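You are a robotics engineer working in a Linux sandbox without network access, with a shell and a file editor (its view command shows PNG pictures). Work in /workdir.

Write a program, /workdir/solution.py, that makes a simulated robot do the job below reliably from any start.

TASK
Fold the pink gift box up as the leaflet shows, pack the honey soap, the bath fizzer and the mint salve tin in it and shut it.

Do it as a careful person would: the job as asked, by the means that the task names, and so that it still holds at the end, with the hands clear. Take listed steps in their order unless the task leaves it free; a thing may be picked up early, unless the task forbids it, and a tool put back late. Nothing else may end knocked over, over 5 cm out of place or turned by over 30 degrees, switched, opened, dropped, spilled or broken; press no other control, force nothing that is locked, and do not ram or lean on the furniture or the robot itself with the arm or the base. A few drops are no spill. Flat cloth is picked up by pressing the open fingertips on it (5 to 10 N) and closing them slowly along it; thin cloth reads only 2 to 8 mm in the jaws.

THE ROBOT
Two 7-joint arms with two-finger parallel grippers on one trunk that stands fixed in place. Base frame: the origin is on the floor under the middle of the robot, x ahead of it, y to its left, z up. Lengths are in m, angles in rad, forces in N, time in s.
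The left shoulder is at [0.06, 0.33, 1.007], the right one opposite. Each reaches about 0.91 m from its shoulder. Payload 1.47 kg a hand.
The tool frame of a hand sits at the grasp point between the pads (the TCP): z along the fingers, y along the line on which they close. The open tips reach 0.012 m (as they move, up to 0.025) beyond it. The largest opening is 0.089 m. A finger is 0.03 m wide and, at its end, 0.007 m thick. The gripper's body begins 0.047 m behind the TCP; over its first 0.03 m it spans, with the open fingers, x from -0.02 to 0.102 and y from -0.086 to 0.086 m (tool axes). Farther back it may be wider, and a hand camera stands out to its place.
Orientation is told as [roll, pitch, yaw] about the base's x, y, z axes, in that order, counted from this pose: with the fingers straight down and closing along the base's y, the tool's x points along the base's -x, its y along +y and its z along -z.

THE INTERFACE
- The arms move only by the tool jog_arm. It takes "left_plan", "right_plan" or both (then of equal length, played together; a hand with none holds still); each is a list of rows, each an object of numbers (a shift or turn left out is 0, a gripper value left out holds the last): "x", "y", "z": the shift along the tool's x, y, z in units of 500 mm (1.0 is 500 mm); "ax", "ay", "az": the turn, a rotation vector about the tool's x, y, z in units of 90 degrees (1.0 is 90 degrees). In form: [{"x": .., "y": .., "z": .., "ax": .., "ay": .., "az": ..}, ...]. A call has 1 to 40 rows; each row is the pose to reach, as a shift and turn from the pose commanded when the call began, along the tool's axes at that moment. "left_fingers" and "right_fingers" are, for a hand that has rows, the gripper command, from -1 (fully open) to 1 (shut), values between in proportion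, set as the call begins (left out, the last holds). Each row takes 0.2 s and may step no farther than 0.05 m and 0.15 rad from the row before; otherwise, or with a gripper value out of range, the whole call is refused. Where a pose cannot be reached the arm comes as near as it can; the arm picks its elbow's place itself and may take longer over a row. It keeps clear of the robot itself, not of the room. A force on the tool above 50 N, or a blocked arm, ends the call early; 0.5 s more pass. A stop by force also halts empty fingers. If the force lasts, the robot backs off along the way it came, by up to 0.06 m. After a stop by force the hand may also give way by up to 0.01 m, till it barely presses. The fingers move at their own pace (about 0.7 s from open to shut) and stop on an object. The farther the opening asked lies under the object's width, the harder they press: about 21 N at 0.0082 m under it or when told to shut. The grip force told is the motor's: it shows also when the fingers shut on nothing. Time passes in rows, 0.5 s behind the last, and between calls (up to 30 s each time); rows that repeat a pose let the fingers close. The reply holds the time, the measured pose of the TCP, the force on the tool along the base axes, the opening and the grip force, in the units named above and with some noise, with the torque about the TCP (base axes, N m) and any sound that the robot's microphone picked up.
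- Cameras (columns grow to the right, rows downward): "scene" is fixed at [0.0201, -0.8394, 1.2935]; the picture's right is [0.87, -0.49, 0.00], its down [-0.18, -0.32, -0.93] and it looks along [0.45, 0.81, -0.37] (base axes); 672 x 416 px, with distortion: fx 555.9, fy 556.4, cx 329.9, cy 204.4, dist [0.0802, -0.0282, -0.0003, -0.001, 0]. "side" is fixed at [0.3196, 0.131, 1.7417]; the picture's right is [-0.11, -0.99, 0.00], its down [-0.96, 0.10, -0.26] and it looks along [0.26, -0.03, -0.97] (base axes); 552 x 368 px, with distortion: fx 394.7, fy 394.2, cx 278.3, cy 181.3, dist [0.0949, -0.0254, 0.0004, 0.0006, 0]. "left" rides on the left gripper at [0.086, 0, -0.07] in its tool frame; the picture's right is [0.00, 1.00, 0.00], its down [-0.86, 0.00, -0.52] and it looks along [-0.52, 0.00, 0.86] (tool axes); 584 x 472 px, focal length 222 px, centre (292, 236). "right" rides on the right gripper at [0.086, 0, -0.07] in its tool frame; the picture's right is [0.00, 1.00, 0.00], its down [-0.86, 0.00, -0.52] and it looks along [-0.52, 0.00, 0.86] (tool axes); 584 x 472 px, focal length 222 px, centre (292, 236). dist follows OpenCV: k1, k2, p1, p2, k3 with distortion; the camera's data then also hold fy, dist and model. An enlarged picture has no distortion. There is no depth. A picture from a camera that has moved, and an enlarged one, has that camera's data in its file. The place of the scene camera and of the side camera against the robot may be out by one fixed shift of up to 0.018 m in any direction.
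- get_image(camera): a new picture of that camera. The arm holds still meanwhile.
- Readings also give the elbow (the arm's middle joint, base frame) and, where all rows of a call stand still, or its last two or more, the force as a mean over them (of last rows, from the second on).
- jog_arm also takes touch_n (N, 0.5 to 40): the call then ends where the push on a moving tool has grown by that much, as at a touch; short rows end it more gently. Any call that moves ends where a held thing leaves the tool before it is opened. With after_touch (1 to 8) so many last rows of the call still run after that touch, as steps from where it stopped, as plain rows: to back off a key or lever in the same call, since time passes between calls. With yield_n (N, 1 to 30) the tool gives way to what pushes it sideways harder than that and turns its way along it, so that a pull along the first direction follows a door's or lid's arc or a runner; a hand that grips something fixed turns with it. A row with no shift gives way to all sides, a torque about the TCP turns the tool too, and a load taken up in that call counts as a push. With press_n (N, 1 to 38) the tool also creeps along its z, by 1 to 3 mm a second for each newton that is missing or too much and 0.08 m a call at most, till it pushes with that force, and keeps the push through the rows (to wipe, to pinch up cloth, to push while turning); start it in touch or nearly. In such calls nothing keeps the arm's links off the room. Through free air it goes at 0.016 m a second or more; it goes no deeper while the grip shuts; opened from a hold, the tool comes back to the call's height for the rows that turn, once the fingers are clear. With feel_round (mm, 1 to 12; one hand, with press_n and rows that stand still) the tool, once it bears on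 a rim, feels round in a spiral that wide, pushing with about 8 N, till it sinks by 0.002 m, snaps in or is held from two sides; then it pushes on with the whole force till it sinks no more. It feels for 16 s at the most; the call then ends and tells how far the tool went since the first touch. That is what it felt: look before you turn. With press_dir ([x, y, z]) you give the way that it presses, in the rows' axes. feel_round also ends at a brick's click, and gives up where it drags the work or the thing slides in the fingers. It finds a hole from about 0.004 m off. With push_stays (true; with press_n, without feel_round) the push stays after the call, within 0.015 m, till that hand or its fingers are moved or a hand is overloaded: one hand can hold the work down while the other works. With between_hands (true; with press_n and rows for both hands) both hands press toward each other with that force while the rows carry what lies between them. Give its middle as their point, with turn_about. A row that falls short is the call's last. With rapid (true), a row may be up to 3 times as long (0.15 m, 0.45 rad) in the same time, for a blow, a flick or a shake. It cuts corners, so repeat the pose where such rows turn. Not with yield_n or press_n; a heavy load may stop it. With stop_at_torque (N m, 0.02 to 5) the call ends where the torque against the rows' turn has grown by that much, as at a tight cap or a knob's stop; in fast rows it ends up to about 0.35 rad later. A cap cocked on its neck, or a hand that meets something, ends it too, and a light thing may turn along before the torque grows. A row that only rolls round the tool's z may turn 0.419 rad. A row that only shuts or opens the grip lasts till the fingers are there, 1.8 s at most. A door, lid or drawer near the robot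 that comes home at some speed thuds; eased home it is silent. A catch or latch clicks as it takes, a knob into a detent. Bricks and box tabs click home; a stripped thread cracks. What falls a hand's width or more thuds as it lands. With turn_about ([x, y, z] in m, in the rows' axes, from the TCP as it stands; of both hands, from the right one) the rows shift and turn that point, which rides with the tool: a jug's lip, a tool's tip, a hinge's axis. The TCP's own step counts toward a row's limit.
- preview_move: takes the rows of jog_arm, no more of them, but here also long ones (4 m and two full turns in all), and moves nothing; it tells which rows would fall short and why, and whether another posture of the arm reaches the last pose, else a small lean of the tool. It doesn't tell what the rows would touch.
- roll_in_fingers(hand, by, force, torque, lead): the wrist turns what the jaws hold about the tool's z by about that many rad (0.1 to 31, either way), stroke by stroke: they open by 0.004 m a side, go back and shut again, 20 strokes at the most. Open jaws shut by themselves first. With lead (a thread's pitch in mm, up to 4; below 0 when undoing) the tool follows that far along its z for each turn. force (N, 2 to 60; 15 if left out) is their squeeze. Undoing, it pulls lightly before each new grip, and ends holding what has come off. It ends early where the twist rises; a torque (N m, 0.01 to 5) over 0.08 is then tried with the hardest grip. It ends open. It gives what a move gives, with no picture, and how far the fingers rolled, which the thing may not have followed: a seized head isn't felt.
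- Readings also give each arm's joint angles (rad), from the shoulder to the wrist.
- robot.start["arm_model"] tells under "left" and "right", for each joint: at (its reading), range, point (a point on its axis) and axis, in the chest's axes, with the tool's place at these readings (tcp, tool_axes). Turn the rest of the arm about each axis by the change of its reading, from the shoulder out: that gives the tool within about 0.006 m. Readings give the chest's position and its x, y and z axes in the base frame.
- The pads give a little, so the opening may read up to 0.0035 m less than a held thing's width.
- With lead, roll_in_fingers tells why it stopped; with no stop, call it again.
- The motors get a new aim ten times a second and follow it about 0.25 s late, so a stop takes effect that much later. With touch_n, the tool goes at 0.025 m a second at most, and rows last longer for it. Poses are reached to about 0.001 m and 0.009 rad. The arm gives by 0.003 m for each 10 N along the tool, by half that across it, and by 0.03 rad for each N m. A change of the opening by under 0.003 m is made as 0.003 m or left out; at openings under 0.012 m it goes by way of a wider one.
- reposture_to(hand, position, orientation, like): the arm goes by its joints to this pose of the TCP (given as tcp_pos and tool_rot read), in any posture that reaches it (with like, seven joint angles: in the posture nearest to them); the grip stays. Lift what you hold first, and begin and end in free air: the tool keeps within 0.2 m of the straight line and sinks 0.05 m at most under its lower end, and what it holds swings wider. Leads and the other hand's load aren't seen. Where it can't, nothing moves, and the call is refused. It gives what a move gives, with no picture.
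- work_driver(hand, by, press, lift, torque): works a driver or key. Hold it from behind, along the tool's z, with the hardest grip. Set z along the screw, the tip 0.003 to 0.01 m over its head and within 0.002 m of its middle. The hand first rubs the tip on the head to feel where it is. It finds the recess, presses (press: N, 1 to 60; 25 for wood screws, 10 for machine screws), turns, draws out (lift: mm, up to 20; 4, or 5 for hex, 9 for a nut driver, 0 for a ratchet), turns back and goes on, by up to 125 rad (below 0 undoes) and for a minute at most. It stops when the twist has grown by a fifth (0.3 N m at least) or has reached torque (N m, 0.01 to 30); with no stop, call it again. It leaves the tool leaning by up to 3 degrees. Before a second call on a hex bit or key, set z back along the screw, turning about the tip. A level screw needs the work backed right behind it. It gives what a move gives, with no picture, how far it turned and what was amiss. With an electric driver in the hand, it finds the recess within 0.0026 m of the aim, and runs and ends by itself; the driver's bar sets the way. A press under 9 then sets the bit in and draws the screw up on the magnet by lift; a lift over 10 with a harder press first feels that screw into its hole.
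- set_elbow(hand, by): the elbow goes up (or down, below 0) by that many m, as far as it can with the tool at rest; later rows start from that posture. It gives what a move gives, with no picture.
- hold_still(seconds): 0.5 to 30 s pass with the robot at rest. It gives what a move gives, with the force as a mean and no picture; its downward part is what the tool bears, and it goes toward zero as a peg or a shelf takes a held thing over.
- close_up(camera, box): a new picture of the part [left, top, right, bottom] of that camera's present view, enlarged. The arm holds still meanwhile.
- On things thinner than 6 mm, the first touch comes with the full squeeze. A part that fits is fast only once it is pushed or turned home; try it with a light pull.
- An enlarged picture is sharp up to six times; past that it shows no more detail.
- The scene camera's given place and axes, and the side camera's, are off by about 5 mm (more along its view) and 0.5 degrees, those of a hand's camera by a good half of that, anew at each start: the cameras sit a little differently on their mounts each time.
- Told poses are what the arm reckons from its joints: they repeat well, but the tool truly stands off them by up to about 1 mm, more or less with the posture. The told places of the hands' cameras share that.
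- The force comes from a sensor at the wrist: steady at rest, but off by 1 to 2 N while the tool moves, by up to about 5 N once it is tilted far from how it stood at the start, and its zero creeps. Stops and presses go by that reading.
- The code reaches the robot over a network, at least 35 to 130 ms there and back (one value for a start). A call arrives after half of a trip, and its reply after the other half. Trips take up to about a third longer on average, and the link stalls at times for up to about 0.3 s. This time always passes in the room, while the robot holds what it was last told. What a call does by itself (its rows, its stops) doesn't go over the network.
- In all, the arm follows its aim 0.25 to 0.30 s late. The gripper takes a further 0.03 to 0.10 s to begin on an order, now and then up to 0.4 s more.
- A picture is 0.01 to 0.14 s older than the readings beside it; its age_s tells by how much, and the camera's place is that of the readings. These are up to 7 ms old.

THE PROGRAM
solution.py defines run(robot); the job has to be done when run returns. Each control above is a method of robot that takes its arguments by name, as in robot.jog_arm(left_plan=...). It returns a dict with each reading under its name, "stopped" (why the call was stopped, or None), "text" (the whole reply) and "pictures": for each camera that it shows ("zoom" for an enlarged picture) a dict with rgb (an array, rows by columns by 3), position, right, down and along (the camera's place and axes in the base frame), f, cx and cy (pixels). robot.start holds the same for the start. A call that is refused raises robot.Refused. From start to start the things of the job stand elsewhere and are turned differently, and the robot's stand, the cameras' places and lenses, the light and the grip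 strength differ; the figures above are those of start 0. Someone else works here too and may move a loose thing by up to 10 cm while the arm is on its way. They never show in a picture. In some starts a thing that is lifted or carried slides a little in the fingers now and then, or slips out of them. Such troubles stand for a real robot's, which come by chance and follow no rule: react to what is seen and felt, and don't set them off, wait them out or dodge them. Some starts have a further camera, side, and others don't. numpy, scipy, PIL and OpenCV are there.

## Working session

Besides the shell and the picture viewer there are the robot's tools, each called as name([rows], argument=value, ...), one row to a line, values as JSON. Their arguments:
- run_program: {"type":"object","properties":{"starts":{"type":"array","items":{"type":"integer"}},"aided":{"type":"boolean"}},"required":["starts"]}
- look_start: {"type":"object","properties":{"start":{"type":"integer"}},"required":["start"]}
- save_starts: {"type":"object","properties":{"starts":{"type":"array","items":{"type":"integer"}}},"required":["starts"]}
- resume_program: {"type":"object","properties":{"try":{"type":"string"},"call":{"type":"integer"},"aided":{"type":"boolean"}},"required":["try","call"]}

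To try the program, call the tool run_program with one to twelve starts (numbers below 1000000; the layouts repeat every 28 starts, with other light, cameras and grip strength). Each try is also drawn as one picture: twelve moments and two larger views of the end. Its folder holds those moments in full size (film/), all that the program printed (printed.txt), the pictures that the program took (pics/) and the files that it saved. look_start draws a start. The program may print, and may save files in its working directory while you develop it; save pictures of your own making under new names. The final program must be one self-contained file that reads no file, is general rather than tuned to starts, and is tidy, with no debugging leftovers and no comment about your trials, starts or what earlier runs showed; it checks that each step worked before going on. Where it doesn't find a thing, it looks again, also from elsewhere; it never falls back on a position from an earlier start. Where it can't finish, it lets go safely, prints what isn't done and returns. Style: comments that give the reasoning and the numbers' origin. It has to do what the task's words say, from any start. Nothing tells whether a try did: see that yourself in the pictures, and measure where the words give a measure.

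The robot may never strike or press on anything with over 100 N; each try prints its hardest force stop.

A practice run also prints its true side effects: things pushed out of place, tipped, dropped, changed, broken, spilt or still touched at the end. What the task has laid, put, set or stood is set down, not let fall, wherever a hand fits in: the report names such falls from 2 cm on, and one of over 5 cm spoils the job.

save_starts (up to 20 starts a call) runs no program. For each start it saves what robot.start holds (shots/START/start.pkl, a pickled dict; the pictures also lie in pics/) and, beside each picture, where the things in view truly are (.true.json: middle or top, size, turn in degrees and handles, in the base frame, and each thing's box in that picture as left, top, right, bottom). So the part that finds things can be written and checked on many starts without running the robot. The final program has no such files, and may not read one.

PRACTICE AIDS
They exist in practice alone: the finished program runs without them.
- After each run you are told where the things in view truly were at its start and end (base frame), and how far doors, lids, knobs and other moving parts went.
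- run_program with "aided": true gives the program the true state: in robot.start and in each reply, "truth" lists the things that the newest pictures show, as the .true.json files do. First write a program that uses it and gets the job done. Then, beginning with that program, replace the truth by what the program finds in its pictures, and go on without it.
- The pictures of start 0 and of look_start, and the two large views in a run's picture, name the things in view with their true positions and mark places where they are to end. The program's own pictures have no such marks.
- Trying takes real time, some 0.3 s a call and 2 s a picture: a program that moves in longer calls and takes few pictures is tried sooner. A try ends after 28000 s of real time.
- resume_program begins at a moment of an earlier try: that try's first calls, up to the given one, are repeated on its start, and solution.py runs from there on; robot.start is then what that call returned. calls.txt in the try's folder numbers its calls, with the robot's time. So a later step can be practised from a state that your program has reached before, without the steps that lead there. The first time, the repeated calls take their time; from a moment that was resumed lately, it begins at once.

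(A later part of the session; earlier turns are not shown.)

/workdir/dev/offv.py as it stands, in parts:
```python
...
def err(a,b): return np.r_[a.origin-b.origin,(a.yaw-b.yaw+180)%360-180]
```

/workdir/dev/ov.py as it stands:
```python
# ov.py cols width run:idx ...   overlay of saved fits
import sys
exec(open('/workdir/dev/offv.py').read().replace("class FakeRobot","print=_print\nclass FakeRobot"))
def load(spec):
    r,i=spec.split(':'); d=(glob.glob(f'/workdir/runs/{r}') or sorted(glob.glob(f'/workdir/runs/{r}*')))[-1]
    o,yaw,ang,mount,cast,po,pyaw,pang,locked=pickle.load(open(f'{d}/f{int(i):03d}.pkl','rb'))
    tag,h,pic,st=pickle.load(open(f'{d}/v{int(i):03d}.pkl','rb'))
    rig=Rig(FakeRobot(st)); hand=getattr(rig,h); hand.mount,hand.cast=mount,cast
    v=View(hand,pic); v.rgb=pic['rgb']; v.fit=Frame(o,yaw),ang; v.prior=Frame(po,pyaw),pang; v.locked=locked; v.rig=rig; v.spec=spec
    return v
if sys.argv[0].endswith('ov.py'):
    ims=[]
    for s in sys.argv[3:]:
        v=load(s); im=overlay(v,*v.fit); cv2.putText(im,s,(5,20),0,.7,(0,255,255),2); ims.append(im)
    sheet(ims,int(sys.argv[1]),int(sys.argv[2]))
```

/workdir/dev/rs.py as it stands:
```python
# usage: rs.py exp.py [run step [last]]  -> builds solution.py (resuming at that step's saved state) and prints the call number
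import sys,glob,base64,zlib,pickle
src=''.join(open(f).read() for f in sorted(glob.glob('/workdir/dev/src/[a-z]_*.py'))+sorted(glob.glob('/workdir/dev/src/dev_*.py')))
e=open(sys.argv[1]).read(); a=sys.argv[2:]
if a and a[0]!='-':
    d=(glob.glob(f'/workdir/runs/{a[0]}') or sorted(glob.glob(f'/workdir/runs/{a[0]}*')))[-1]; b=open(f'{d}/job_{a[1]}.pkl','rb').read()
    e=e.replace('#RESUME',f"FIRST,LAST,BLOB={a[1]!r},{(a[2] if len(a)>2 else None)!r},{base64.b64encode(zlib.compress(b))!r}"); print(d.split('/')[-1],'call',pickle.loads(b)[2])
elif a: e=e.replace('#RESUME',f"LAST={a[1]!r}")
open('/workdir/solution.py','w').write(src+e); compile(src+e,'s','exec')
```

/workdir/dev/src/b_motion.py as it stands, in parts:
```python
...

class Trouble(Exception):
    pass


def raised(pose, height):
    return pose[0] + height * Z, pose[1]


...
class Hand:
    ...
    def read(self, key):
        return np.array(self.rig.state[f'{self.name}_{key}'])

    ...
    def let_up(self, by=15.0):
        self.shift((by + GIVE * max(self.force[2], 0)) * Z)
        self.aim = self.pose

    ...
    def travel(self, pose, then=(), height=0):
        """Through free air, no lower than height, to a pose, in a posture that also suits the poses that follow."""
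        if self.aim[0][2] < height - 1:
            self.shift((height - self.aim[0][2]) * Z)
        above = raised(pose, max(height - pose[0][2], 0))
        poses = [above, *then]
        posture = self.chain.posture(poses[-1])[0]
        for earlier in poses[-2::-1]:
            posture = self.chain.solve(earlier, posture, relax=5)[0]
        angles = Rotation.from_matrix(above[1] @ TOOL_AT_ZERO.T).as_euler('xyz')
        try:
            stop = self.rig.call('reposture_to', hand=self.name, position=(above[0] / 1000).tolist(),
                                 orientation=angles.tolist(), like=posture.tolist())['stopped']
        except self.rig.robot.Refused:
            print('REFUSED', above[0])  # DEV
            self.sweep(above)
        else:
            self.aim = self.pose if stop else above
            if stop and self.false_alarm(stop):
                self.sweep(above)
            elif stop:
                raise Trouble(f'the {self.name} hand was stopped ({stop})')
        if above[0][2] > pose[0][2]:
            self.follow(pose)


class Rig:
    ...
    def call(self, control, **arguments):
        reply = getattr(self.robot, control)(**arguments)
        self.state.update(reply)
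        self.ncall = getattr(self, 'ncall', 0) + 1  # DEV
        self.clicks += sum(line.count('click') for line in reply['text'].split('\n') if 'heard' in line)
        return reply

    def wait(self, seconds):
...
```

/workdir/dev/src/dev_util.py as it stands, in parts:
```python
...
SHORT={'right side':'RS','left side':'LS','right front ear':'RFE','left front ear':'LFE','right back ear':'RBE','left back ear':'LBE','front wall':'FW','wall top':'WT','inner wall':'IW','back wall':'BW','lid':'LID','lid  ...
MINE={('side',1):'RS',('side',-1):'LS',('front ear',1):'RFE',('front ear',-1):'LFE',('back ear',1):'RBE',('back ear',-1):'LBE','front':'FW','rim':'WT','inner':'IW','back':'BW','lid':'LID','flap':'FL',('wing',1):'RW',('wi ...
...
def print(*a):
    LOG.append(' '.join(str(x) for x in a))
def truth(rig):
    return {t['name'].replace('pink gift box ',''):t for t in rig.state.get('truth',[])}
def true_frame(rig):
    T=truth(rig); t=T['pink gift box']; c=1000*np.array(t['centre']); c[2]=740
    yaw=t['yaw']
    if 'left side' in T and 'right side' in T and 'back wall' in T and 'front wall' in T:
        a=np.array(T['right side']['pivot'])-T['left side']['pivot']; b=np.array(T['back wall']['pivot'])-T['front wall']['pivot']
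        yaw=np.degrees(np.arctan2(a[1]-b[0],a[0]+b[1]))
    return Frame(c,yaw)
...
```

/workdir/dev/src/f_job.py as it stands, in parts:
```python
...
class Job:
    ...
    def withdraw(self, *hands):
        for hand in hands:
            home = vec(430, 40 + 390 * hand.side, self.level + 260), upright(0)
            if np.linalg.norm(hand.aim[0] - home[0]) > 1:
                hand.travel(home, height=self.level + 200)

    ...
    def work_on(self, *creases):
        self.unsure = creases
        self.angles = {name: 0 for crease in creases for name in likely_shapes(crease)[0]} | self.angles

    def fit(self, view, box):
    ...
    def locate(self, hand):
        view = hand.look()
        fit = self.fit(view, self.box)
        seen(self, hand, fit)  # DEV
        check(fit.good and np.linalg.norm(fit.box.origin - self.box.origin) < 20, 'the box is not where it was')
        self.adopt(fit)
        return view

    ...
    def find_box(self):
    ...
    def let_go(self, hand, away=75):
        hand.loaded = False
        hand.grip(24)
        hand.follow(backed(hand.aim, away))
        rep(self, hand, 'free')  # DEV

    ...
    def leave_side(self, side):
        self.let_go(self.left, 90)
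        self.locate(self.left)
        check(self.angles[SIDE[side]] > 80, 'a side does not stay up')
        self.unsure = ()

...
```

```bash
            return self.box.pose(hinge + reach * out + height * Z, rot, tip)

        def push():
            return (hand.force - zero) @ self.box.rot @ out

        def height():
            return self.box.local(hand.where(tip))[2]

        for attempt in range(4):
            hand.follow(at(length + 6, 90), opening=40, rest=1)
            self.locate(hand)
            if self.angles.get(crease, 0) > 11:
                break
            self.work_on(crease)
            hand.follow(at(length + 6, 30))
            hand.approach(at(length + 6, 7))
            hand.follow(rest=3)
            zero = hand.force
            hand.touch(-11 * Z)
            reach, level = length - newtons / 2, height() - 0.5
            for _ in range(4):
                hand.follow(at(reach, level), step=3, rest=2)
                if push() > newtons - 1:
                    break
                reach -= (newtons - push()) / 1.8
            rep(self, hand, 'in', tip)  # DEV
            while push() > 0.3 * newtons and height() < rise:
                level += 3.3
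                reach -= 3.3 * np.tan(np.arcsin((height() + MID) / length)) + np.clip((newtons - push()) / 2.5, -1.5, 1.5)
                hand.follow(at(reach, level), step=1.2, rest=1)
            if push() > 0.3 * newtons:
                rep(self, hand, 'lifted', tip)  # DEV
                self.rig.wait(3)
                hand.follow(at(ease, rise + 0.3), step=4)
                break
            rep(self, hand, 'SLIPPED', tip)  # DEV
            hand.follow(at(length + 6, height() + 3), step=4)
        else:
            raise Trouble('a panel does not lift off the table')
        hand.follow(at(length + 6, 0.6 * rise), at(length + 6, 2), step=4)
        rep(self, hand, 'set')  # DEV
        return at

    def raise_side(self, lifter, holder, side, end):
        lifter.travel(self.box.pose((side * 120, end * 120, 160), tool(-Z, end * Y)), height=self.level + 160)
        self.locate(lifter)
        self.hold_base(holder, -end, 34, brace=4 * side * X)
        at = self.edge_lift(lifter, SIDE[side], vec(side * HALF_X, end * 20, 0), side * X, 49.2, 33, 36, end * Y)
        lifter.follow(*[at(46 * cosd(a) + MID * sind(a), 49.2 * sind(a) - 8.5 - a / 7) for a in range(15, 91, 3)], step=4)
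        lifter.follow(self.side_grip(side, end, 90), step=5, opening=14)
        self.clamp(lifter, 'side')
        self.leave_base(holder, -end)

    def crease_side(self, hand, side, end, angle=149):
        self.crease(hand, lambda a: self.side_grip(side, end, a), 90, angle, 12)
        ears = -10 if angle > 140 else 0
        self.angles |= {SIDE[side]: at_rest(angle) - 2, FRONT_EAR[side]: ears, BACK_EAR[side]: ears}

    def leave_side(self, side):
        self.let_go(self.left, 90)
        self.locate(self.left)
        check(self.angles[SIDE[side]] > 80, 'a side does not stay up')
        self.unsure = ()

    def first_side(self):
        if self.angles.get(SIDE[-1], 0) < 35:
            if not self.box_is_at(self.plan[0], 12):
                self.lay_out()
            _, lifter, end = self.plan
            hand, holder = self.rig.hands[::1 if lifter == 'left' else -1]
            self.withdraw(holder)
            self.raise_side(hand, holder, -1, end)
            self.withdraw(holder)
        else:
            self.clear_way(between(self.box, self.twist_place), 3)
            hand, end = self.take_first_side(self.twist_place)
        self.carry_by_side(hand, end, self.twist_place)
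        if hand is self.right:
            self.crease_side(hand, -1, end, 122)
            self.let_go(hand)
            hand, end = self.take_first_side(self.twist_place)
            self.carry_by_side(hand, end, self.twist_place)
        self.crease_side(hand, -1, end)
        self.carry_by_side(hand, end, self.station)
        self.leave_side(-1)

    def second_side(self):
        self.fetch(self.station)
        if self.angles.get(SIDE[1], 0) < 35:
            self.raise_side(self.left, self.right, 1, 1)
        else:
            self.take_side(self.left, 1, 1)
        self.crease_side(self.left, 1, 1)
        self.leave_side(1)

    # ---- the ears and the front wall

    def fold_ear(self, hand, side, end):
        ear = (BACK_EAR if end > 0 else FRONT_EAR)[side]
        if ear in self.locked:
            return
        start, opening = (40, 80) if ear in self.unsure else (-10, 36)

        def grip(angle=start):
            return pinch(self.box, {SIDE[side]: 88.5, ear: angle}, ear, (side * (HALF_X + 21), end * (EAR_Y + 36)),
                         -side * X, -side * end * Y)

        self.take(hand, grip, opening, 'ear', [grip(70)])
        self.work_on(ear)
        self.crease(hand, grip, start, 146, 10)
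        self.let_go(hand)
        self.angles[ear] = 87
        self.locate(hand)
        check(self.angles[ear] > 72, 'an ear does not stay in')
        self.angles[ear], self.unsure = 87, ()
        self.locked.add(ear)

    def front_ears(self):
        self.fetch(self.station)
        self.hold_base(self.left, 1, 20, offset=100)
        for side in (1, -1):
            self.fold_ear(self.right, side, -1)
        self.right.travel(self.box.pose((0, -160, 140), tool(-Z, X)))
        self.left.let_up(15)

    def astride(self, inner, lean, width, x=0):
        rot = tool(Y * sind(lean) - Z * cosd(lean), X)
        return self.box.pose((x, *inner), rot, finger(rot, Y, width))

    def curl_front(self, hand):
        at = self.edge_lift(hand, 'front', vec(0, -130.6, 0), -Y, 53.6, 38, 46, X)
        hand.follow(*[at(np.interp(a, (8, 30), (98, 95)) * cosd(a) - WALL, 98 * sind(a) - 11 - a / 7)
                      for a in range(8, 93, 4)], step=4)
        rep(self, hand, 'arc')  # DEV
        self.rig.wait(5)
        hand.follow(at(-10, 74), at(36, 62), at(60, 62), at(60, 110), step=12)
        rep(self, hand, 'free')  # DEV
        self.angles |= CURLED

    def roll_over(self, hand):
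        def spread(*steps):
            for inner, outer in steps:
                span = vec(*inner) - outer
                width, lean = np.linalg.norm(span), np.degrees(np.arctan2(span[1], span[0]))
                hand.follow(self.astride(inner, lean, width), step=3, swing=4, opening=width)
            rep(self, hand, 'rolled', finger(hand.aim[1], Y, hand.width))  # DEV

        hand.follow(self.astride((-175, 110), 45, 50), opening=50)
        hand.follow(*[self.astride(p, 45, 50) for p in ((-175, 60), (-146, 62), (-114, 80))], step=8)
        self.angles |= HALF_ROLLED
        spread(((-92, 74), (-114, 44)), ((-76, 66), (-93, 40)), ((-71, 61), (-84, 37)), ((-68, 56), (-83, 32)),
               ((-66, 51), (-83, 27)), ((-66, 47), (-83, 23)))
        self.rig.wait(8)
        spread(((-58, 50), (-83, 27)), ((-38, 46), (-83, 32)), ((-38, 32), (-83, 28)), ((-46, 20), (-83, 20)),
               ((-52, 15), (-83, 15)), ((-58, 11), (-83, 11)))
        self.rig.wait(4)
        for y, width in ((-63, 20), (-68, 15), (-73, 0), (-77, 0), (-81, 0), (-85, 0)):
            hand.follow(self.astride((y, 10), 0, max(width, 10)), step=3, opening=width, rest=3)
            if hand.width < 10.5:
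                break
        rep(self, hand, 'squeezed', finger(hand.aim[1], Y, hand.width))  # DEV
        hand.press(30)
        rep(self, hand, f'clicks {self.rig.clicks}', finger(hand.aim[1], Y, hand.width))  # DEV
        hand.let_up(0)
        hand.grip(30)
        hand.let_up(60)
        hand.follow(self.astride((-78, 75), 0, 0), opening=0, rest=3)
        hand.follow(self.astride((-78, 57), 0, 0))
        hand.press(18)
        rep(self, hand, f'clicks {self.rig.clicks}', (0, 0, tip_reach(0)))  # DEV
        hand.let_up(50)

    def front_wall(self):
        hand = self.right
        if self.rig.clicks < 2:
            self.fetch(self.station)
            hand.travel(self.box.pose((0, -190, 140), tool(-Z, X)))
            self.hold_base(self.left, 1, 34)
            if self.angles.get('front', 0) < 18:
                self.curl_front(hand)
            self.locate(hand)
            check(self.angles['front'] > 14, 'the front wall does not stay curled')
            self.roll_over(hand)
            self.leave_base(self.left, 1)
        check(self.rig.clicks >= 2, 'the tabs of the front wall did not click home')
        self.locked |= {*CURLED, *SIDE.values()}
        self.angles |= dict.fromkeys(self.locked, 90)
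        self.unsure = ()

    def back_ears(self):
        hand = self.right
        self.fetch(self.station)
        hand.travel(raised(self.front_grip(), 85))
        self.locate(hand)
        hand.follow(self.astride((-78, 100), 40, 0, 30), opening=0)
        hand.approach(self.astride((-78, 60), 40, 0, 30))
        hand.press(12)
        rep(self, hand, 'rim', (0, 0, tip_reach(0)))  # DEV
        for side in (1, -1):
            self.fold_ear(self.left, side, 1)
        hand.let_up(40)

    # ---- the back wall and the lid

    def flap_grip(self, back, lid=0, angle=0, box=None):
        return pinch(box or self.box, {'back': back, 'lid': lid, 'flap': angle}, 'flap', (0, 300), -Y, X)

    def view_lid(self, part):
        self.work_on('back', part)
        x = 82 * part[1] if part in WING.values() else 0
        self.left.travel(self.box.pose((x, 190, 280), upright(90)), height=self.level + 220)
        self.locate(self.left)

    def back_wall(self):
        left, right = self.left, self.right
        self.carry_by_front(self.station)
        self.work_on('back')
        tipped = [self.box.tipped(vec(0, -83, 0), angle) for angle in (0, 5, 10, 15)]
        box, start = tipped[-1], self.angles['back']
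        try:
            right.follow(*[self.front_grip(frame) for frame in tipped[1:]], swing=3)
            rep(self, right, 'tipped')  # DEV
            grip = self.flap_grip(start - 2, -1, 0, box)
            left.travel(backed(grip, 60), [grip], height=self.level + 130)
            left.grip(50)
            left.approach(grip)
            self.clamp(left, 'flap')
            left.follow(*[backed(self.flap_grip(a, box=box), 2) for a in np.linspace(start, 90, 19)[1:]], step=12)
            self.rig.wait(10)
            rep(self, left, 'raised')  # DEV
            left.follow(*[self.flap_grip(a, box=box) for a in range(85, 45, -5)], step=15)
        finally:
            self.let_go(left)
            right.follow(*[self.front_grip(frame) for frame in tipped[-2::-1]], swing=3)
        rep(self, right, 'level')  # DEV
        self.angles |= {'back': 37, 'lid': 0}
        self.view_lid('flap')
        check(self.angles['back'] > 28, 'the back wall does not stay up')

    def crease_on_lid(self, name, grip, opening, back, angle, before=None):
        """Pinch a part of the raised lid, lower the lid to back and crease the part."""
        self.work_on('back', name)
        hand, start, hung = self.left, self.angles[name], self.angles['back']
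        back = min(back, hung)
        before = before or backed(grip(hung, start), 60)
        hand.travel(before, [grip(hung, start), grip(back, (start + angle) / 2)], height=self.level + 210)
        hand.grip(opening)
        hand.approach(grip(hung, start))
        self.clamp(hand, 'lid')
        hand.follow(*[grip(b, start) for b in np.linspace(hung, back, 4)[1:]], step=15)
        self.crease(hand, lambda a: grip(back, a), start, angle, 10 if angle > 130 else 6)
        self.let_go(hand)
        self.angles |= {name: at_rest(angle), 'back': min(back + 2, hung)}
        self.view_lid(name)

    def wing_grip(self, side, slant):
        way = -Y * cosd(slant) - side * X * sind(slant)
        return lambda back, angle: pinch(self.box, self.angles | {'back': back, WING[side]: angle}, WING[side],
                                         (side * 114.5, 240), way, -side * X)

    def lid_parts(self):
        if not self.right.loaded:
            self.carry_by_front(self.station)
            self.view_lid(self.unsure[-1])
        self.angles = dict.fromkeys(WING.values(), 0) | self.angles
        for side in (1, -1):
            if self.angles[WING[side]] < 58:
                before = backed(self.wing_grip(side, 8)(self.angles['back'], self.angles[WING[side]]), 60)
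                self.crease_on_lid(WING[side], self.wing_grip(side, 18), 60, 90, 120, before)
                check(self.angles[WING[side]] > 58, 'a wing does not stay up')
        for side in (-1, 1, -1, 1):
            if self.angles[WING[side]] < 82:
                self.crease_on_lid(WING[side], self.wing_grip(side, 68), 40, 25, 150)
        check(min(self.angles[wing] for wing in WING.values()) > 75, 'a wing does not stay up')
        if self.angles['flap'] < 55:
            self.crease_on_lid('flap', lambda back, angle: self.flap_grip(back, self.angles['lid'], angle), 60, 20, 122)
        check(self.angles['flap'] > 55, 'the flap does not stay up')
        self.carry_by_front(self.last_place)
        self.let_go(self.right, 100)
        self.unsure = ()

    # ---- shutting

    def lid_hand(self, spot, lean, width=OPEN):
        rot = tool(-Y * sind(lean) - Z * cosd(lean), X)
        return self.box.pose((0, *spot), rot, finger(rot, -Y, width))

    def on_lid(self, ajar, gap=0):
        lean = min(40, ajar + 7)
        reach = (OPEN * cosd(lean) - MID - gap) / cosd(ajar) if ajar <= 33 else np.interp(ajar, (33, 80), (73, 95))
        clear = MID + 6.3 * max(0, sind(ajar - lean))
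        return self.lid_hand((HALF_Y - reach * cosd(ajar) + clear * sind(ajar),
                              MID + WALL + reach * sind(ajar) + clear * cosd(ajar)), lean)

    def tucker(self, y, z):
        rot = tool(Y * sind(55) - Z * cosd(55), X)
        return self.box.pose((0, y, z), rot, (0, 6.3 * np.sign(rot[2, 1]), tip_reach(0)))

    def is_shut(self):
        return self.angles['back'] + self.angles['lid'] > 174 and self.angles['flap'] > 60

    def shut_lid(self):
        left, right = self.left, self.right
        if self.is_shut():
            return
        self.fetch(self.last_place)
        self.withdraw(left)
        right.travel(self.box.pose((0, -90, 150), tool(-Z, X)))
        self.locate(right)
        right.sweep(self.tucker(-130, 110), opening=0)
        right.follow(self.tucker(-100, 45), self.tucker(-84, 40), step=12)
        left.travel(self.lid_hand((325, 150), 40, 0), height=self.level + 240)
        left.follow(self.lid_hand((325, 25), 40, 0), opening=0)
        self.work_on('lid')
        for width, angles in ((0, range(8, 33, 4)), (OPEN, range(48, 89, 4))):
            left.grip(width)
            left.follow(*[self.lid_hand((HALF_Y + 5 + r * cosd(a), MID + r * sind(a)), 40, width)
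                          for a in angles for r in [np.interp(a, (32, 65, 88), (185, 178, 145))]], step=12)
            rep(self, left, 'arc')  # DEV
        left.follow(*[self.on_lid(a, 5) for a in (80, 75, 70, 60, 55, 50, 45, 40, 35, 32, 27, 22)], step=6)
        rep(self, left, 'ajar')  # DEV
        right.follow(self.tucker(-105, 45), self.tucker(-108, 88), self.tucker(-88, 89), step=10)
        self.box = Frame(self.box.point((0, 5, 0)), self.box.yaw)
        right.follow(self.tucker(-80, 86), self.tucker(-72, 83), self.tucker(-63, 80), step=3)
        rep(self, right, 'pushed')  # DEV
        for ajar, y, z in ((19, -63, 72), (16, -64, 66), (13, -67, 65), (10, -70, 65)):
            left.follow(self.on_lid(ajar), step=3)
            right.follow(self.tucker(y, z), step=3)
            rep(self, right, f'down {ajar} L{left.force}')  # DEV
        right.follow(self.tucker(-100, 70), self.tucker(-140, 110), step=10)
        for ajar in (6, 2, 0):
            left.follow(self.on_lid(ajar, 1), step=2)
            rep(self, left, f'home {ajar}')  # DEV
        self.rig.wait(5)
        left.let_up(10)
        left.shift(120 * Z)
        rep(self, left, 'up')  # DEV
        self.angles |= SHUT
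        self.withdraw(right)
        self.over_box(left, 0, 220)
        self.locate(left)
        check(self.is_shut(), 'the lid does not stay shut')

    # ---- the whole job

    def release(self, hand):
        hand.loaded = False
        hand.let_up(3)
        hand.follow(opening=min(hand.width + 22, OPEN), rest=3, may_stop=True)
        hand.follow(backed(hand.aim, 80), step=15, may_stop=True)

    def free_hands(self):
        good = self.carried
        if good and abs(self.right.width - good.size[1]) < 8:
            with suppress(Trouble):
                self.set_down(Frame(good.frame.origin, good.hold[0]))
        self.carried = None
        for hand in self.rig.hands:
            if hand.aim[0][2] < self.level + 255 or hand.loaded:
                with suppress(Trouble):
                    self.release(hand)
        for hand in self.rig.hands:
            with suppress(Trouble):
                self.withdraw(hand)

    def do(self, step):
        for attempt in range(4):
            try:
                if attempt and self.table:
                    self.find_box()
                step()
                return True
            except Exception as trouble:
                print(f'Trouble: {trouble}. Letting go.')
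                print('TROUBLE', step.__name__, '' if isinstance(trouble, Trouble) else traceback.format_exc()[-700:], angs(self.rig))  # DEV
                self.free_hands()
        return False

    def steps(self):
        return [(self.survey, 'find the box and the goods'), (self.feel_table, 'feel for the table'),
                (self.lay_out, 'lay the box out'), (self.calibrate, 'check the cameras against the box'),
                (self.first_side, 'fold up the first side'), (self.second_side, 'fold up the second side'),
                (self.front_ears, 'fold in the front ears'), (self.front_wall, 'roll the front wall over'),
                (self.back_ears, 'fold in the back ears'), (self.back_wall, 'raise the back wall'),
                (self.lid_parts, 'fold the wings and the flap'), (self.pack, 'pack the goods'),
                (self.shut_lid, 'shut the lid')]
E
sed -i 's/^import re$/import re\nfrom contextlib import suppress\n/' dev/src/a_geom.py
cat > dev/e11.py <<'E'
FIRST,LAST,BLOB=None,None,None
#RESUME
def run(robot):
    J=Job(robot); steps=[s for s,_ in J.steps()]; names=[s.__name__ for s in steps]
    if BLOB:
        import base64,zlib; load_job(J,zlib.decompress(base64.b64decode(BLOB)))
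    try:
        for step in steps[names.index(FIRST) if FIRST else 0:names.index(LAST)+1 if LAST else None]:
            print('==',step.__name__,getattr(J.rig,'ncall',0),J.rig.state['time']); save_job(J,step.__name__)
            if 'before_step' in globals(): before_step(J,step.__name__)
            if not J.do(step): print('NOT DONE',step.__name__); break
        else:
            if not LAST: J.withdraw(*J.rig.hands)
            print('DONE',angs(J.rig))
    except Exception: print('Traceback',traceback.format_exc()[-900:])
    dump_log()
E
python3 --version; python3 dev/rs.py dev/e11.py && python3 -c "import pyflakes" 2>&1 | tail -1; grep -n "def dump_log" -A4 dev/src/dev_util.py
```

```text
Python 3.13.15
ModuleNotFoundError: No module named 'pyflakes'
77:def dump_log(tail=3):
78-    open('log.txt','w').write('\n'.join(LOG)+'\n')
79-    for l in [l for l in LOG if l.startswith(('TROUBLE','Traceback','NOT','DONE'))][-tail:]: _print(l[:200])
```

```bash
cd /workdir && python3 - <<'E'
p='/workdir/dev/src/b_motion.py'; s=open(p).read()
s=s.replace("""class Trouble(Exception):
    pass
""","""class Trouble(Exception):
    pass


class Refusal(Trouble):
    pass
""")
s=s.replace("except self.rig.robot.Refused:","except Refusal:")
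s=s.replace("""        reply = getattr(self.robot, control)(**arguments)
""","""        try:
            reply = getattr(self.robot, control)(**arguments)
        except self.robot.Refused as refusal:
            self.ncall = getattr(self, 'ncall', 0) + 0  # DEV
            raise Refusal(str(refusal)) from refusal
""")
s=s.replace("            self.ncall = getattr(self, 'ncall', 0) + 0  # DEV\n","")
open(p,'w').write(s)
p='/workdir/dev/src/f_job.py'; s=open(p).read()
s=s.replace("""        hand.loaded = False
        hand.let_up(3)
""","""        hand.loaded = False
        with suppress(Trouble):
            hand.let_up(3)
""")
s=s.replace("""                    self.find_box()
                step()""","""                    self.find_box()
                    self.withdraw(self.left)
                step()""")
s=s.replace("""        self.left.let_up(15)

    def astride""","""        self.left.let_up(15)
        self.rig.clicks = 0

    def astride""")
s=s.replace("""    def leave_side(self, side):
        self.let_go(self.left, 90)
        self.locate(self.left)
""","""    def leave_side(self, hand, side):
        self.let_go(hand, 90)
        self.locate(hand)
""").replace("self.leave_side(-1)","self.leave_side(hand, -1)").replace("self.leave_side(1)","self.leave_side(self.left, 1)")
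open(p,'w').write(s)
E
cat > dev/o12.py <<'E'
# refit saved views with Job.fit and given unsure creases
import sys
exec(open('/workdir/dev/ov.py').read())
def job_of(v):
    J=Job.__new__(Job); J.rig=v.rig; J.left,J.right=v.rig.hands; J.box,J.angles=v.prior; J.angles=dict(J.angles); J.locked=v.locked; J.unsure=(); return J
def show(v,fit,tag=''):
    T=truth(v.rig); tr={SHORT[n]:T[n]['now'] for n in SHORT if n in T}
    print(v.spec,tag,fit.matched,f'{fit.share:.2f}',err(fit.box,true_frame(v.rig))[[0,1,3]],'was',err(v.fit[0],true_frame(v.rig))[[0,1,3]],' '.join(f"{MINE[n]}~{a:.0f}({tr[MINE[n]]:.0f})" for n,a in fit.angles.items() if MINE[n] in tr and abs(a-tr[MINE[n]])>2.5))
if __name__=='__main__' and sys.argv[0].endswith('o12.py'):
  for spec,un in (('050_start12:27',['front']),('050_start0:27',['front']),('050_start1:26',['front']),('050_start1:29',[('back ear',1)]),('050_start12:21',[('side',1)]),('050_start0:21',[('side',1)]),('050_start1:20',[('side',1)]),('050_start12:47',['lid']),('050_start0:49',['lid']),('050_start1:36',['back',('wing',-1)]),('050_start1:39',['back','flap'])):
    v=load(spec); J=job_of(v); J.work_on(*un); t=time.time(); f=J.fit(v,J.box); show(v,f,f'{time.time()-t:.1f}s')
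E
python3 dev/o12.py; python3 dev/rs.py dev/e11.py
```

```text
050_start12:27 0.5s 107 0.87 [-0.4  2.2  0.1] was [-0.3  1.6  0. ] IW~8(14)
050_start0:27 0.5s 150 0.88 [-0.3 -1.6 -0.4] was [-0.  -2.5 -0.6] WT~26(30)
050_start1:26 0.5s 135 0.84 [ 1.  -1.3 -0.2] was [ 1.  -1.7 -0.2] WT~27(18) IW~9(19)
050_start1:29 0.4s 242 0.75 [ 0.5 -0.7 -0.3] was [ 0.5 -0.7 -0.3] WT~90(86) IW~90(93)
050_start12:21 0.7s 169 0.91 [-0.3 -1.9  0.2] was [-0.2 -1.9  0.2] 
050_start0:21 0.6s 138 0.95 [ 1.3 -1.4 -0.1] was [ 1.4 -1.4 -0.1] 
050_start1:20 0.6s 192 0.94 [ 0.3 -2.5 -0.2] was [ 0.3 -2.5 -0.2] 
050_start12:47 1.3s 262 0.91 [-0.7 -0.5  0.3] was [-0.7  0.5  0.3] LBE~87(90)
050_start0:49 1.2s 201 0.93 [ 0.2 -2.1  0.2] was [ 0.3 -1.2  0.7] FL~90(87)
050_start1:36 1.4s 269 0.99 [1.1 0.9 0.2] was [1.1 0.9 0.2] LBE~30(87) RBE~30(86) WT~90(87) IW~90(94)
050_start1:39 1.4s 185 0.89 [ 0.5 -4.1  0. ] was [ 0.5 -4.1  0. ] FL~65(71) LBE~30(87) RBE~30(86) WT~90(87) IW~90(94)
```

run_program(starts=[13,6,22], aided=true)

```text
start 13: the program ran to its end; ended at 1035 s after 509 calls; force stops 0; side effects: none; picture: runs/051_start13/film.png
truly, at the start (base frame, m): pink gift box middle [0.635, 0.327, 0.741], turned 19.0 degrees; honey soap middle [0.566, 0.001, 0.75], turned 93.0 degrees; pink gift box inside top [0.634, 0.329, 0.743], turned 19.0 degrees; bath fizzer middle [0.765, -0.069, 0.75], turned -72.0 degrees; mint salve tin middle [0.644, -0.172, 0.749], turned -78.0 degrees; pink gift box left side middle [0.53, 0.29, 0.741], turned to 0.0 degrees (shut 90.0, open 0.0); pink gift box left front ear middle [0.566, 0.189, 0.741], turned to -0.0 degrees (shut 90.0, open 0.0); pink gift box left back ear middle [0.495, 0.39, 0.741], turned to 0.0 degrees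 (shut 90.0, open 0.0); pink gift box front wall middle [0.67, 0.227, 0.741], turned to -0.0 degrees (shut 90.0, open 0.0); pink gift box wall top middle [0.68, 0.2, 0.741], turned to -0.0 degrees (shut 90.0, open 0.0); pink gift box back wall middle [0.6, 0.427, 0.741], turned to -0.0 degrees (shut 90.0, open 0.0); pink gift box left lid wing middle [0.47, 0.492, 0.741], turned to 0.0 degrees (shut 90.0, open 0.0); pink gift box inner wall middle [0.689, 0.175, 0.741], turned to 0.0 degrees (shut 90.0, open 0.0); pink gift box lid middle [0.566, 0.523, 0.741], turned to 0.0 degrees (shut 90.0, open 0.0)
truly, at the end (base frame, m): pink gift box middle [0.515, 0.103, 0.741], turned 0.0 degrees; honey soap middle [0.48, 0.098, 0.753], turned 90.0 degrees; pink gift box inside top [0.515, 0.105, 0.743], turned 0.0 degrees; bath fizzer middle [0.551, 0.074, 0.753], turned -11.0 degrees; mint salve tin middle [0.552, 0.132, 0.753], turned -19.0 degrees; pink gift box left back ear middle [0.455, 0.182, 0.766], turned to 89.4 degrees (shut 90.0, open 0.0); pink gift box back wall middle [0.515, 0.186, 0.766], turned to 87.5 degrees (shut 90.0, open 0.0); pink gift box right back ear middle [0.574, 0.181, 0.766], turned to 89.4 degrees (shut 90.0, open 0.0); pink gift box lid middle [0.515, 0.11, 0.79], turned to 92.5 degrees (shut 90.0, open 0.0); pink gift box left lid wing middle [0.432, 0.107, 0.772], turned to 88.1 degrees (shut 90.0, open 0.0); pink gift box left side middle [0.428, 0.103, 0.766], turned to 89.2 degrees (shut 90.0, open 0.0); pink gift box right lid wing middle [0.597, 0.107, 0.772], turned to 87.7 degrees (shut 90.0, open 0.0); pink gift box right side middle [0.601, 0.103, 0.766], turned to 89.2 degrees (shut 90.0, open 0.0); pink gift box wall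 top middle [0.514, 0.024, 0.791], turned to 88.8 degrees (shut 90.0, open 0.0); pink gift box left front ear middle [0.457, 0.025, 0.766], turned to 89.6 degrees (shut 90.0, open 0.0); pink gift box front wall middle [0.514, 0.021, 0.766], turned to 89.4 degrees (shut 90.0, open 0.0)
truly, parts that move: pink gift box left side turns from 90 (shut) to 0 (open) degrees: 0 at the start, 0 to 146.3 on the way, 89.2 at the end; pink gift box left front ear turns from 90 (shut) to 0 (open) degrees: -0 at the start, -23.7 to 145.3 on the way, 89.6 at the end; pink gift box left back ear turns from 90 (shut) to 0 (open) degrees: 0 at the start, -24.1 to 145.9 on the way, 89.4 at the end; pink gift box front wall turns from 90 (shut) to 0 (open) degrees: -0 at the start, -0 to 90.6 on the way, 89.4 at the end; pink gift box wall top turns from 90 (shut) to 0 (open) degrees: -0 at the start, -0 to 98.2 on the way, 88.8 at the end; pink gift box back wall turns from 90 (shut) to 0 (open) degrees: -0 at the start, -1.9 to 90.5 on the way, 87.5 at the end; pink gift box left lid wing turns from 90 (shut) to 0 (open) degrees: 0 at the start, 0 to 148.2 on the way, 88.1 at the end; pink gift box inner wall turns from 90 (shut) to 0 (open) degrees: 0 at the start, 0 to 109.2 on the way, 90.3 at the end
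TROUBLE pack  
DONE

start 6: the program ran to its end; ended at 1093 s after 535 calls; force stops 0; side effects: none; picture: runs/051_start6/film.png
truly, at the start (base frame, m): pink gift box middle [0.595, 0.24, 0.741], turned -176.0 degrees; honey soap middle [0.633, -0.139, 0.75], turned 40.0 degrees; pink gift box inside top [0.595, 0.238, 0.743], turned -176.0 degrees; bath fizzer middle [0.767, -0.129, 0.75], turned 71.0 degrees; mint salve tin middle [0.77, -0.043, 0.749], turned 25.0 degrees; pink gift box front wall middle [0.588, 0.346, 0.741], turned to -0.0 degrees (shut 90.0, open 0.0); pink gift box wall top middle [0.586, 0.373, 0.741], turned to -0.0 degrees (shut 90.0, open 0.0); pink gift box right front ear middle [0.477, 0.339, 0.741], turned to -0.0 degrees (shut 90.0, open 0.0); pink gift box inner wall middle [0.584, 0.401, 0.741], turned to 0.0 degrees (shut 90.0, open 0.0); pink gift box right side middle [0.484, 0.232, 0.741], turned to -0.0 degrees (shut 90.0, open 0.0); pink gift box left front ear middle [0.699, 0.354, 0.741], turned to -0.0 degrees (shut 90.0, open 0.0); pink gift box left side middle [0.706, 0.247, 0.741], turned to 0.0 degrees (shut 90.0, open 0.0); pink gift box back wall middle [0.602, 0.134, 0.741], turned to -0.0 degrees (shut 90.0, open 0.0); pink gift box right back ear middle [0.491, 0.127, 0.741], turned to 0.0 degrees (shut 90.0, open 0.0); pink gift box left back ear middle [0.713, 0.141, 0.741], turned to 0.0 degrees (shut 90.0, open 0.0); pink gift box lid middle [0.609, 0.033, 0.741], turned to 0.0 degrees (shut 90.0, open 0.0)
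truly, at the end (base frame, m): pink gift box middle [0.565, 0.102, 0.741], turned 0.0 degrees; honey soap middle [0.528, 0.101, 0.753], turned 90.0 degrees; pink gift box inside top [0.565, 0.104, 0.743], turned 0.0 degrees; bath fizzer middle [0.6, 0.074, 0.753], turned 153.0 degrees; mint salve tin middle [0.6, 0.133, 0.753], turned 84.0 degrees; pink gift box left back ear middle [0.505, 0.181, 0.766], turned to 89.4 degrees (shut 90.0, open 0.0); pink gift box back wall middle [0.565, 0.185, 0.766], turned to 87.4 degrees (shut 90.0, open 0.0); pink gift box right back ear middle [0.624, 0.181, 0.766], turned to 89.4 degrees (shut 90.0, open 0.0); pink gift box left lid wing middle [0.482, 0.106, 0.772], turned to 87.9 degrees (shut 90.0, open 0.0); pink gift box left side middle [0.478, 0.102, 0.766], turned to 89.3 degrees (shut 90.0, open 0.0); pink gift box lid middle [0.565, 0.11, 0.79], turned to 92.6 degrees (shut 90.0, open 0.0); pink gift box left front ear middle [0.508, 0.024, 0.766], turned to 89.6 degrees (shut 90.0, open 0.0); pink gift box wall top middle [0.565, 0.024, 0.791], turned to 88.4 degrees (shut 90.0, open 0.0)
truly, parts that move: pink gift box front wall turns from 90 (shut) to 0 (open) degrees: -0 at the start, -0.4 to 90.6 on the way, 89.4 at the end; pink gift box wall top turns from 90 (shut) to 0 (open) degrees: -0 at the start, -0.2 to 98.1 on the way, 88.4 at the end; pink gift box right front ear turns from 90 (shut) to 0 (open) degrees: -0 at the start, -24.8 to 146.5 on the way, 89.6 at the end; pink gift box inner wall turns from 90 (shut) to 0 (open) degrees: 0 at the start, -0.1 to 108.7 on the way, 90.7 at the end; pink gift box right side turns from 90 (shut) to 0 (open) degrees: -0 at the start, -0 to 146.7 on the way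, 89.2 at the end; pink gift box left front ear turns from 90 (shut) to 0 (open) degrees: -0 at the start, -27.9 to 146.2 on the way, 89.6 at the end; pink gift box left side turns from 90 (shut) to 0 (open) degrees: 0 at the start, 0 to 146.7 on the way, 89.3 at the end; pink gift box back wall turns from 90 (shut) to 0 (open) degrees: -0 at the start, -1.9 to 90.5 on the way, 87.4 at the end
TROUBLE pack  
TROUBLE pack  
DONE

start 22: the program ran to its end; ended at 177 s after 95 calls; force stops 0; side effects: none; picture: runs/051_start22/film.png
truly, at the start (base frame, m): pink gift box middle [0.523, 0.077, 0.741], turned 44.0 degrees; honey soap middle [0.507, -0.35, 0.75], turned -22.0 degrees; pink gift box inside top [0.522, 0.078, 0.743], turned 44.0 degrees; bath fizzer middle [0.742, -0.081, 0.75], turned 164.0 degrees; mint salve tin middle [0.697, -0.313, 0.749], turned 92.0 degrees; pink gift box left front ear middle [0.518, -0.077, 0.741], turned to -0.0 degrees (shut 90.0, open 0.0); pink gift box left side middle [0.443, 0.0, 0.741], turned to 0.0 degrees (shut 90.0, open 0.0); pink gift box back wall middle [0.45, 0.154, 0.741], turned to -0.0 degrees (shut 90.0, open 0.0); pink gift box left back ear middle [0.37, 0.076, 0.741], turned to 0.0 degrees (shut 90.0, open 0.0); pink gift box inner wall middle [0.636, -0.039, 0.741], turned to -0.0 degrees (shut 90.0, open 0.0); pink gift box front wall middle [0.597, 0.001, 0.741], turned to -0.0 degrees (shut 90.0, open 0.0); pink gift box right side middle [0.603, 0.154, 0.741], turned to -0.0 degrees (shut 90.0, open 0.0); pink gift box wall top middle [0.617, -0.019, 0.741], turned to -0.0 degrees (shut 90.0, open 0.0); pink gift box lid middle [0.38, 0.226, 0.741], turned to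 -0.0 degrees (shut 90.0, open 0.0); pink gift box right back ear middle [0.53, 0.23, 0.741], turned to 0.0 degrees (shut 90.0, open 0.0); pink gift box left lid wing middle [0.305, 0.159, 0.741], turned to 0.0 degrees (shut 90.0, open 0.0)
truly, at the end (base frame, m): pink gift box middle [0.525, 0.076, 0.742], turned 44.0 degrees; honey soap middle [0.507, -0.35, 0.75], turned -22.0 degrees; pink gift box inside top [0.524, 0.077, 0.743], turned 44.0 degrees; bath fizzer middle [0.742, -0.081, 0.75], turned 164.0 degrees; mint salve tin middle [0.697, -0.313, 0.749], turned 92.0 degrees; pink gift box right lid wing middle [0.452, 0.298, 0.742], turned to 0.0 degrees (shut 90.0, open 0.0); pink gift box lid flap middle [0.314, 0.295, 0.741], turned to 0.0 degrees (shut 90.0, open 0.0); pink gift box lid middle [0.381, 0.225, 0.741], turned to 0.0 degrees (shut 90.0, open 0.0); pink gift box right back ear middle [0.532, 0.229, 0.742], turned to 0.0 degrees (shut 90.0, open 0.0); pink gift box back wall middle [0.452, 0.153, 0.742], turned to -0.0 degrees (shut 90.0, open 0.0); pink gift box left front ear middle [0.52, -0.078, 0.742], turned to 0.0 degrees (shut 90.0, open 0.0); pink gift box left lid wing middle [0.307, 0.158, 0.742], turned to 0.0 degrees (shut 90.0, open 0.0); pink gift box right side middle [0.605, 0.153, 0.742], turned to 0.0 degrees (shut 90.0, open 0.0); pink gift box left side middle [0.445, -0.001, 0.742], turned to 0.0 degrees (shut 90.0, open 0.0); pink gift box left back ear middle [0.372, 0.075, 0.742], turned to 0.0 degrees (shut 90.0, open 0.0)
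truly, parts that move: pink gift box left front ear turns from 90 (shut) to 0 (open) degrees: -0 at the start, -0 to -0 on the way, 0 at the end; pink gift box left side turns from 90 (shut) to 0 (open) degrees: 0 at the start, 0 to 0 on the way, 0 at the end; pink gift box back wall turns from 90 (shut) to 0 (open) degrees: -0 at the start, -0 to -0 on the way, -0 at the end; pink gift box left back ear turns from 90 (shut) to 0 (open) degrees: 0 at the start, 0 to 0 on the way, 0 at the end; pink gift box inner wall turns from 90 (shut) to 0 (open) degrees: -0 at the start, -0 to -0 on the way, -0 at the end; pink gift box front wall turns from 90 (shut) to 0 (open) degrees: -0 at the start, -0 to -0 on the way, 0 at the end; pink gift box right side turns from 90 (shut) to 0 (open) degrees: -0 at the start, -0 to -0 on the way, 0 at the end; pink gift box wall top turns from 90 (shut) to 0 (open) degrees: -0 at the start, -0 to -0 on the way, -0 at the end
TROUBLE feel_table   box=525,76,741,44,0
TROUBLE feel_table   box=525,76,742,44,0
NOT DONE feel_table
```

```bash
cd /workdir; for s in 13 6; do echo "### $s"; sed -n '/== pack/,/== shut_lid/p' runs/051_start$s/log.txt | cut -c1-200; grep -E "SLIP|REFUSED|STOP|Trouble" runs/051_start$s/log.txt | cut -c1-160; done; echo '### 22'; cut -c1-200 runs/051_start22/log.txt
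```

```text
### 13
== pack 399 849.5
403 see42 r 160 0.86 err 1.5,-0.6,-0.1 FL~65(71)
honey [  20.4 -303.8] 0.63 False
mint  [ 132.5 -274.3] 0.45 False
bath  [ 249.1 -167. ] 0.45 False
406 see43 honey 538,-202 h44 l0 1.07 err 4,2,1
409 grasp r 23,-302,30 F-0,-1,0 w46.1  
413 above r -35,-0,94 F-1,-1,-0 w46.1  
415 down r -36,0,33 F-1,-0,1 w46.1  stopped in row 9 (right hand):
420 see44 r 135 0.83 err 1.8,-0.3,-0.2 FL~65(71)
honey [-36.9  -3. ] 0.78 True
mint  [ 132.6 -274.5] 0.45 False
bath  [ 249.1 -167. ] 0.45 False
424 see45 mint  645,-171 h30 l0 1.12 err 1,1,0
427 grasp r 130,-271,30 F-1,-0,0 w46.4  
431 above r 36,31,94 F-1,-1,-0 w46.4  
433 down r 35,32,33 F-1,-0,0 w46.4  stopped in row 9 (right hand):
438 see46 r 157 0.87 err 1.6,-0.4,-0.1 FL~65(71)
honey [-38.4  -3.4] 0.80 True
mint  [37.8 30.7] 0.93 True
bath  [ 249.  -167.3] 0.45 False
442 see47 bath  767,-68 h30 l15 1.17 err 2,1,0
445 grasp r 251,-168,30 F-1,0,0 w47.9  
STOP stopped in row 1 (right hand): the held thing left the tool; the commanded pose is now the measured one [762.8 -66.1 798.9] [-0.9 -0.3 -0.1] [ 0.3  1.   0.   1.   0.   0.8 -0.2]
Trouble: the right hand was stopped (stopped in row 1 (right hand): the held thing left the tool; the commanded pose is now the measured one). Letting go.
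TROUBLE pack  
454 see48 l 201 0.85 err 0.4,-2.8,-0.2 
457 see49 r 158 0.87 err 1.5,-0.3,-0.2 FL~65(71)
honey [-38.3  -4.2] 0.81 True
mint  [36.9 29.8] 0.91 True
bath  [ 251.9 -167.6] 0.45 False
461 see50 bath  767,-67 h30 l15 1.17 err 2,2,0
464 grasp r 251,-167,30 F-1,-0,0 w47.9  
468 above r 34,-27,94 F-1,-0,-0 w47.9  
470 down r 35,-27,33 F-1,-0,1 w47.9  stopped in row 9 (right hand):
475 see51 r 161 0.87 err 1.7,0.1,-0.1 FL~65(71)
honey [-38.1  -4.5] 0.78 True
mint  [36.5 29. ] 0.94 True
bath  [ 36.9 -26.6] 1.02 True
== shut_lid 475 971.2
STOP stopped in row 1 (right hand): the held thing left the tool; the commanded pose is now the measured one [762.8 -66.1 798.9] [-0.9 -0.3 -0.1] [ 0.3  1.   0.
Trouble: the right hand was stopped (stopped in row 1 (right hand): the held thing left the tool; the commanded pose is now the measured one). Letting go.
### 6
== pack 391 845.6
395 see42 r 165 0.86 err -0.3,-1.8,-0.0 
honey [ 153.4 -339.6] 0.45 False
mint  [  44.7 -373.6] 0.45 False
bath  [ 197.4 -231.5] 0.45 False
398 see43 honey 719,-238 h45 l0 1.07 err 0,-0,-1
401 grasp r 154,-338,30 F-0,0,0 w46.1  
405 above r -35,-1,93 F0,0,-1 w46.1  
407 down r -36,-0,32 F-0,0,0 w46.1  stopped in row 9 (right hand):
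412 see44 r 147 0.84 err -0.1,-1.8,-0.0 
honey [-37.5  -0.4] 0.73 True
mint  [  44.7 -373.6] 0.45 False
bath  [ 197.3 -231.4] 0.45 False
416 see45 mint  611,-279 h30 l0 1.15 err -1,-2,0
419 grasp r 46,-379,30 F0,0,0 w46.1  
423 above r 35,31,94 F0,0,-0 w46.1  
425 down r 35,31,32 F0,1,0 w46.1  stopped in row 9 (right hand):
430 see46 r 158 0.85 err -0.3,-1.7,-0.0 
honey [-38.   -1.4] 0.80 True
mint  [33.7 32.1] 0.93 True
bath  [ 197.5 -231.5] 0.45 False
434 see47 bath  768,-130 h30 l15 1.17 err 1,-1,0
437 grasp r 203,-230,30 F0,-0,0 w0.0  
444 see48 bath  701,-185 h30 l15 1.02 err 1,-1,0
449 see49 bath  700,-186 h30 l0 1.11 err 0,-2,0
452 grasp r 136,-286,29 F0,-0,0 w48.3  
STOP stopped in row 7 (right hand): the held thing left the tool; the commanded pose is now the measured one [ 670.7 -109.6  797.7] [ 0.6 -0.1  0.3] [ 0.2  0.8  0.1  1.4 -0.1  1.  -0.7]
Trouble: the right hand was stopped (stopped in row 7 (right hand): the held thing left the tool; the commanded pose is now the measured one). Letting go.
TROUBLE pack  
461 see50 l 210 0.92 err -0.9,-1.3,0.1 
464 see51 r 151 0.86 err -0.1,-1.6,-0.0 
honey [-36.1  -0.3] 0.85 True
mint  [33.7 31.9] 0.94 True
bath  [ 115.9 -235.7] 0.45 False
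468 see52 bath  683,-139 h30 l0 1.16 err 0,-1,0
471 grasp r 118,-239,30 F0,0,-0 w48.0  
STOP stopped in row 1 (right hand): the held thing left the tool; the commanded pose is now the measured one [ 681.6 -136.   797.6] [-0.1  0.1 -0.3] [ 0.3  0.8  0.   1.4 -0.   1.  -0.2]
Trouble: the right hand was stopped (stopped in row 1 (right hand): the held thing left the tool; the commanded pose is now the measured one). Letting go.
TROUBLE pack  
480 see53 l 208 0.94 err -1.1,-1.1,0.1 
483 see54 r 157 0.86 err 0.1,-1.7,-0.0 
honey [-37.3   0.1] 0.80 True
mint  [33.2 32.2] 0.94 True
bath  [ 116.2 -236.7] 0.45 False
487 see55 bath  684,-139 h30 l0 1.10 err -0,-1,0
490 grasp r 119,-238,30 F0,-0,0 w48.0  
494 above r 35,-27,93 F1,0,-0 w48.0  
496 down r 35,-26,32 F0,0,0 w48.0  stopped in row 9 (right hand):
501 see56 r 148 0.86 err -0.2,-1.8,-0.0 
honey [-36.3  -0.5] 0.83 True
mint  [32.9 32. ] 0.93 True
bath  [ 35.3 -26.6] 1.04 True
== shut_lid 501 1024.8
STOP stopped in row 7 (right hand): the held thing left the tool; the commanded pose is now the measured one [ 670.7 -109.6  797.7] [ 0.6 -0.1  0.3] [ 0.2  0.8 
Trouble: the right hand was stopped (stopped in row 7 (right hand): the held thing left the tool; the commanded pose is now the measured one). Letting go.
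STOP stopped in row 1 (right hand): the held thing left the tool; the commanded pose is now the measured one [ 681.6 -136.   797.6] [-0.1  0.1 -0.3] [ 0.3  0.8 
Trouble: the right hand was stopped (stopped in row 1 (right hand): the held thing left the tool; the commanded pose is now the measured one). Letting go.
### 22
== survey 0 0.0
8 see4 l 526 0.67 err 2.4,2.9,1.1 
== feel_table 8 19.9
11 see5 l 183 0.71 err 8.5,0.6,0.2 
level 740.5067701405559 edge 322.0
18 see6 l 85 0.36 err 9.2,0.1,-0.0 
Trouble: the box is not where it was. Letting go.
TROUBLE feel_table   box=524,77,742,44,0
25 see7 l 121 0.45 err 9.3,0.5,-0.1 
27 see8 l 111 0.44 err 3.6,-7.2,0.3 
29 see9 l 148 0.64 err 3.8,-1.4,0.7 
32 see10 l 111 0.43 err 9.0,-0.1,-0.1 
34 see11 l 108 0.43 err 3.7,-7.5,0.4 
36 see12 l 143 0.63 err 3.5,-1.3,0.7 
level 740.5067941270075 edge 322.0
43 see13 l 107 0.46 err 6.3,-2.6,-0.8 
Trouble: the box is not where it was. Letting go.
TROUBLE feel_table   box=525,76,742,44,0
49 see14 l 112 0.43 err 8.4,0.9,0.0 
51 see15 l 110 0.43 err 3.3,-6.5,0.5 
53 see16 l 140 0.61 err 2.9,-1.1,0.8 
56 see17 l 115 0.44 err 8.4,0.8,-0.0 
58 see18 l 111 0.44 err 3.2,-6.4,0.4 
60 see19 l 142 0.62 err 3.0,-0.7,0.8 
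level 740.4067761371703 edge 322.0
67 see20 l 109 0.47 err 6.5,-3.5,-1.0 
Trouble: the box is not where it was. Letting go.
TROUBLE feel_table   box=525,76,741,44,0
73 see21 l 114 0.44 err 8.9,0.6,-0.1 
75 see22 l 110 0.43 err 3.4,-6.9,0.3 
77 see23 l 141 0.61 err 3.1,-0.9,0.7 
80 see24 l 115 0.44 err 9.2,0.9,-0.1 
82 see25 l 108 0.43 err 3.5,-6.6,0.3 
84 see26 l 140 0.60 err 3.2,-0.8,0.7 
level 740.4068181134113 edge 322.0
91 see27 l 107 0.46 err 7.1,-2.6,-0.6 
Trouble: the box is not where it was. Letting go.
TROUBLE feel_table   box=525,76,742,44,0
NOT DONE feel_table
```

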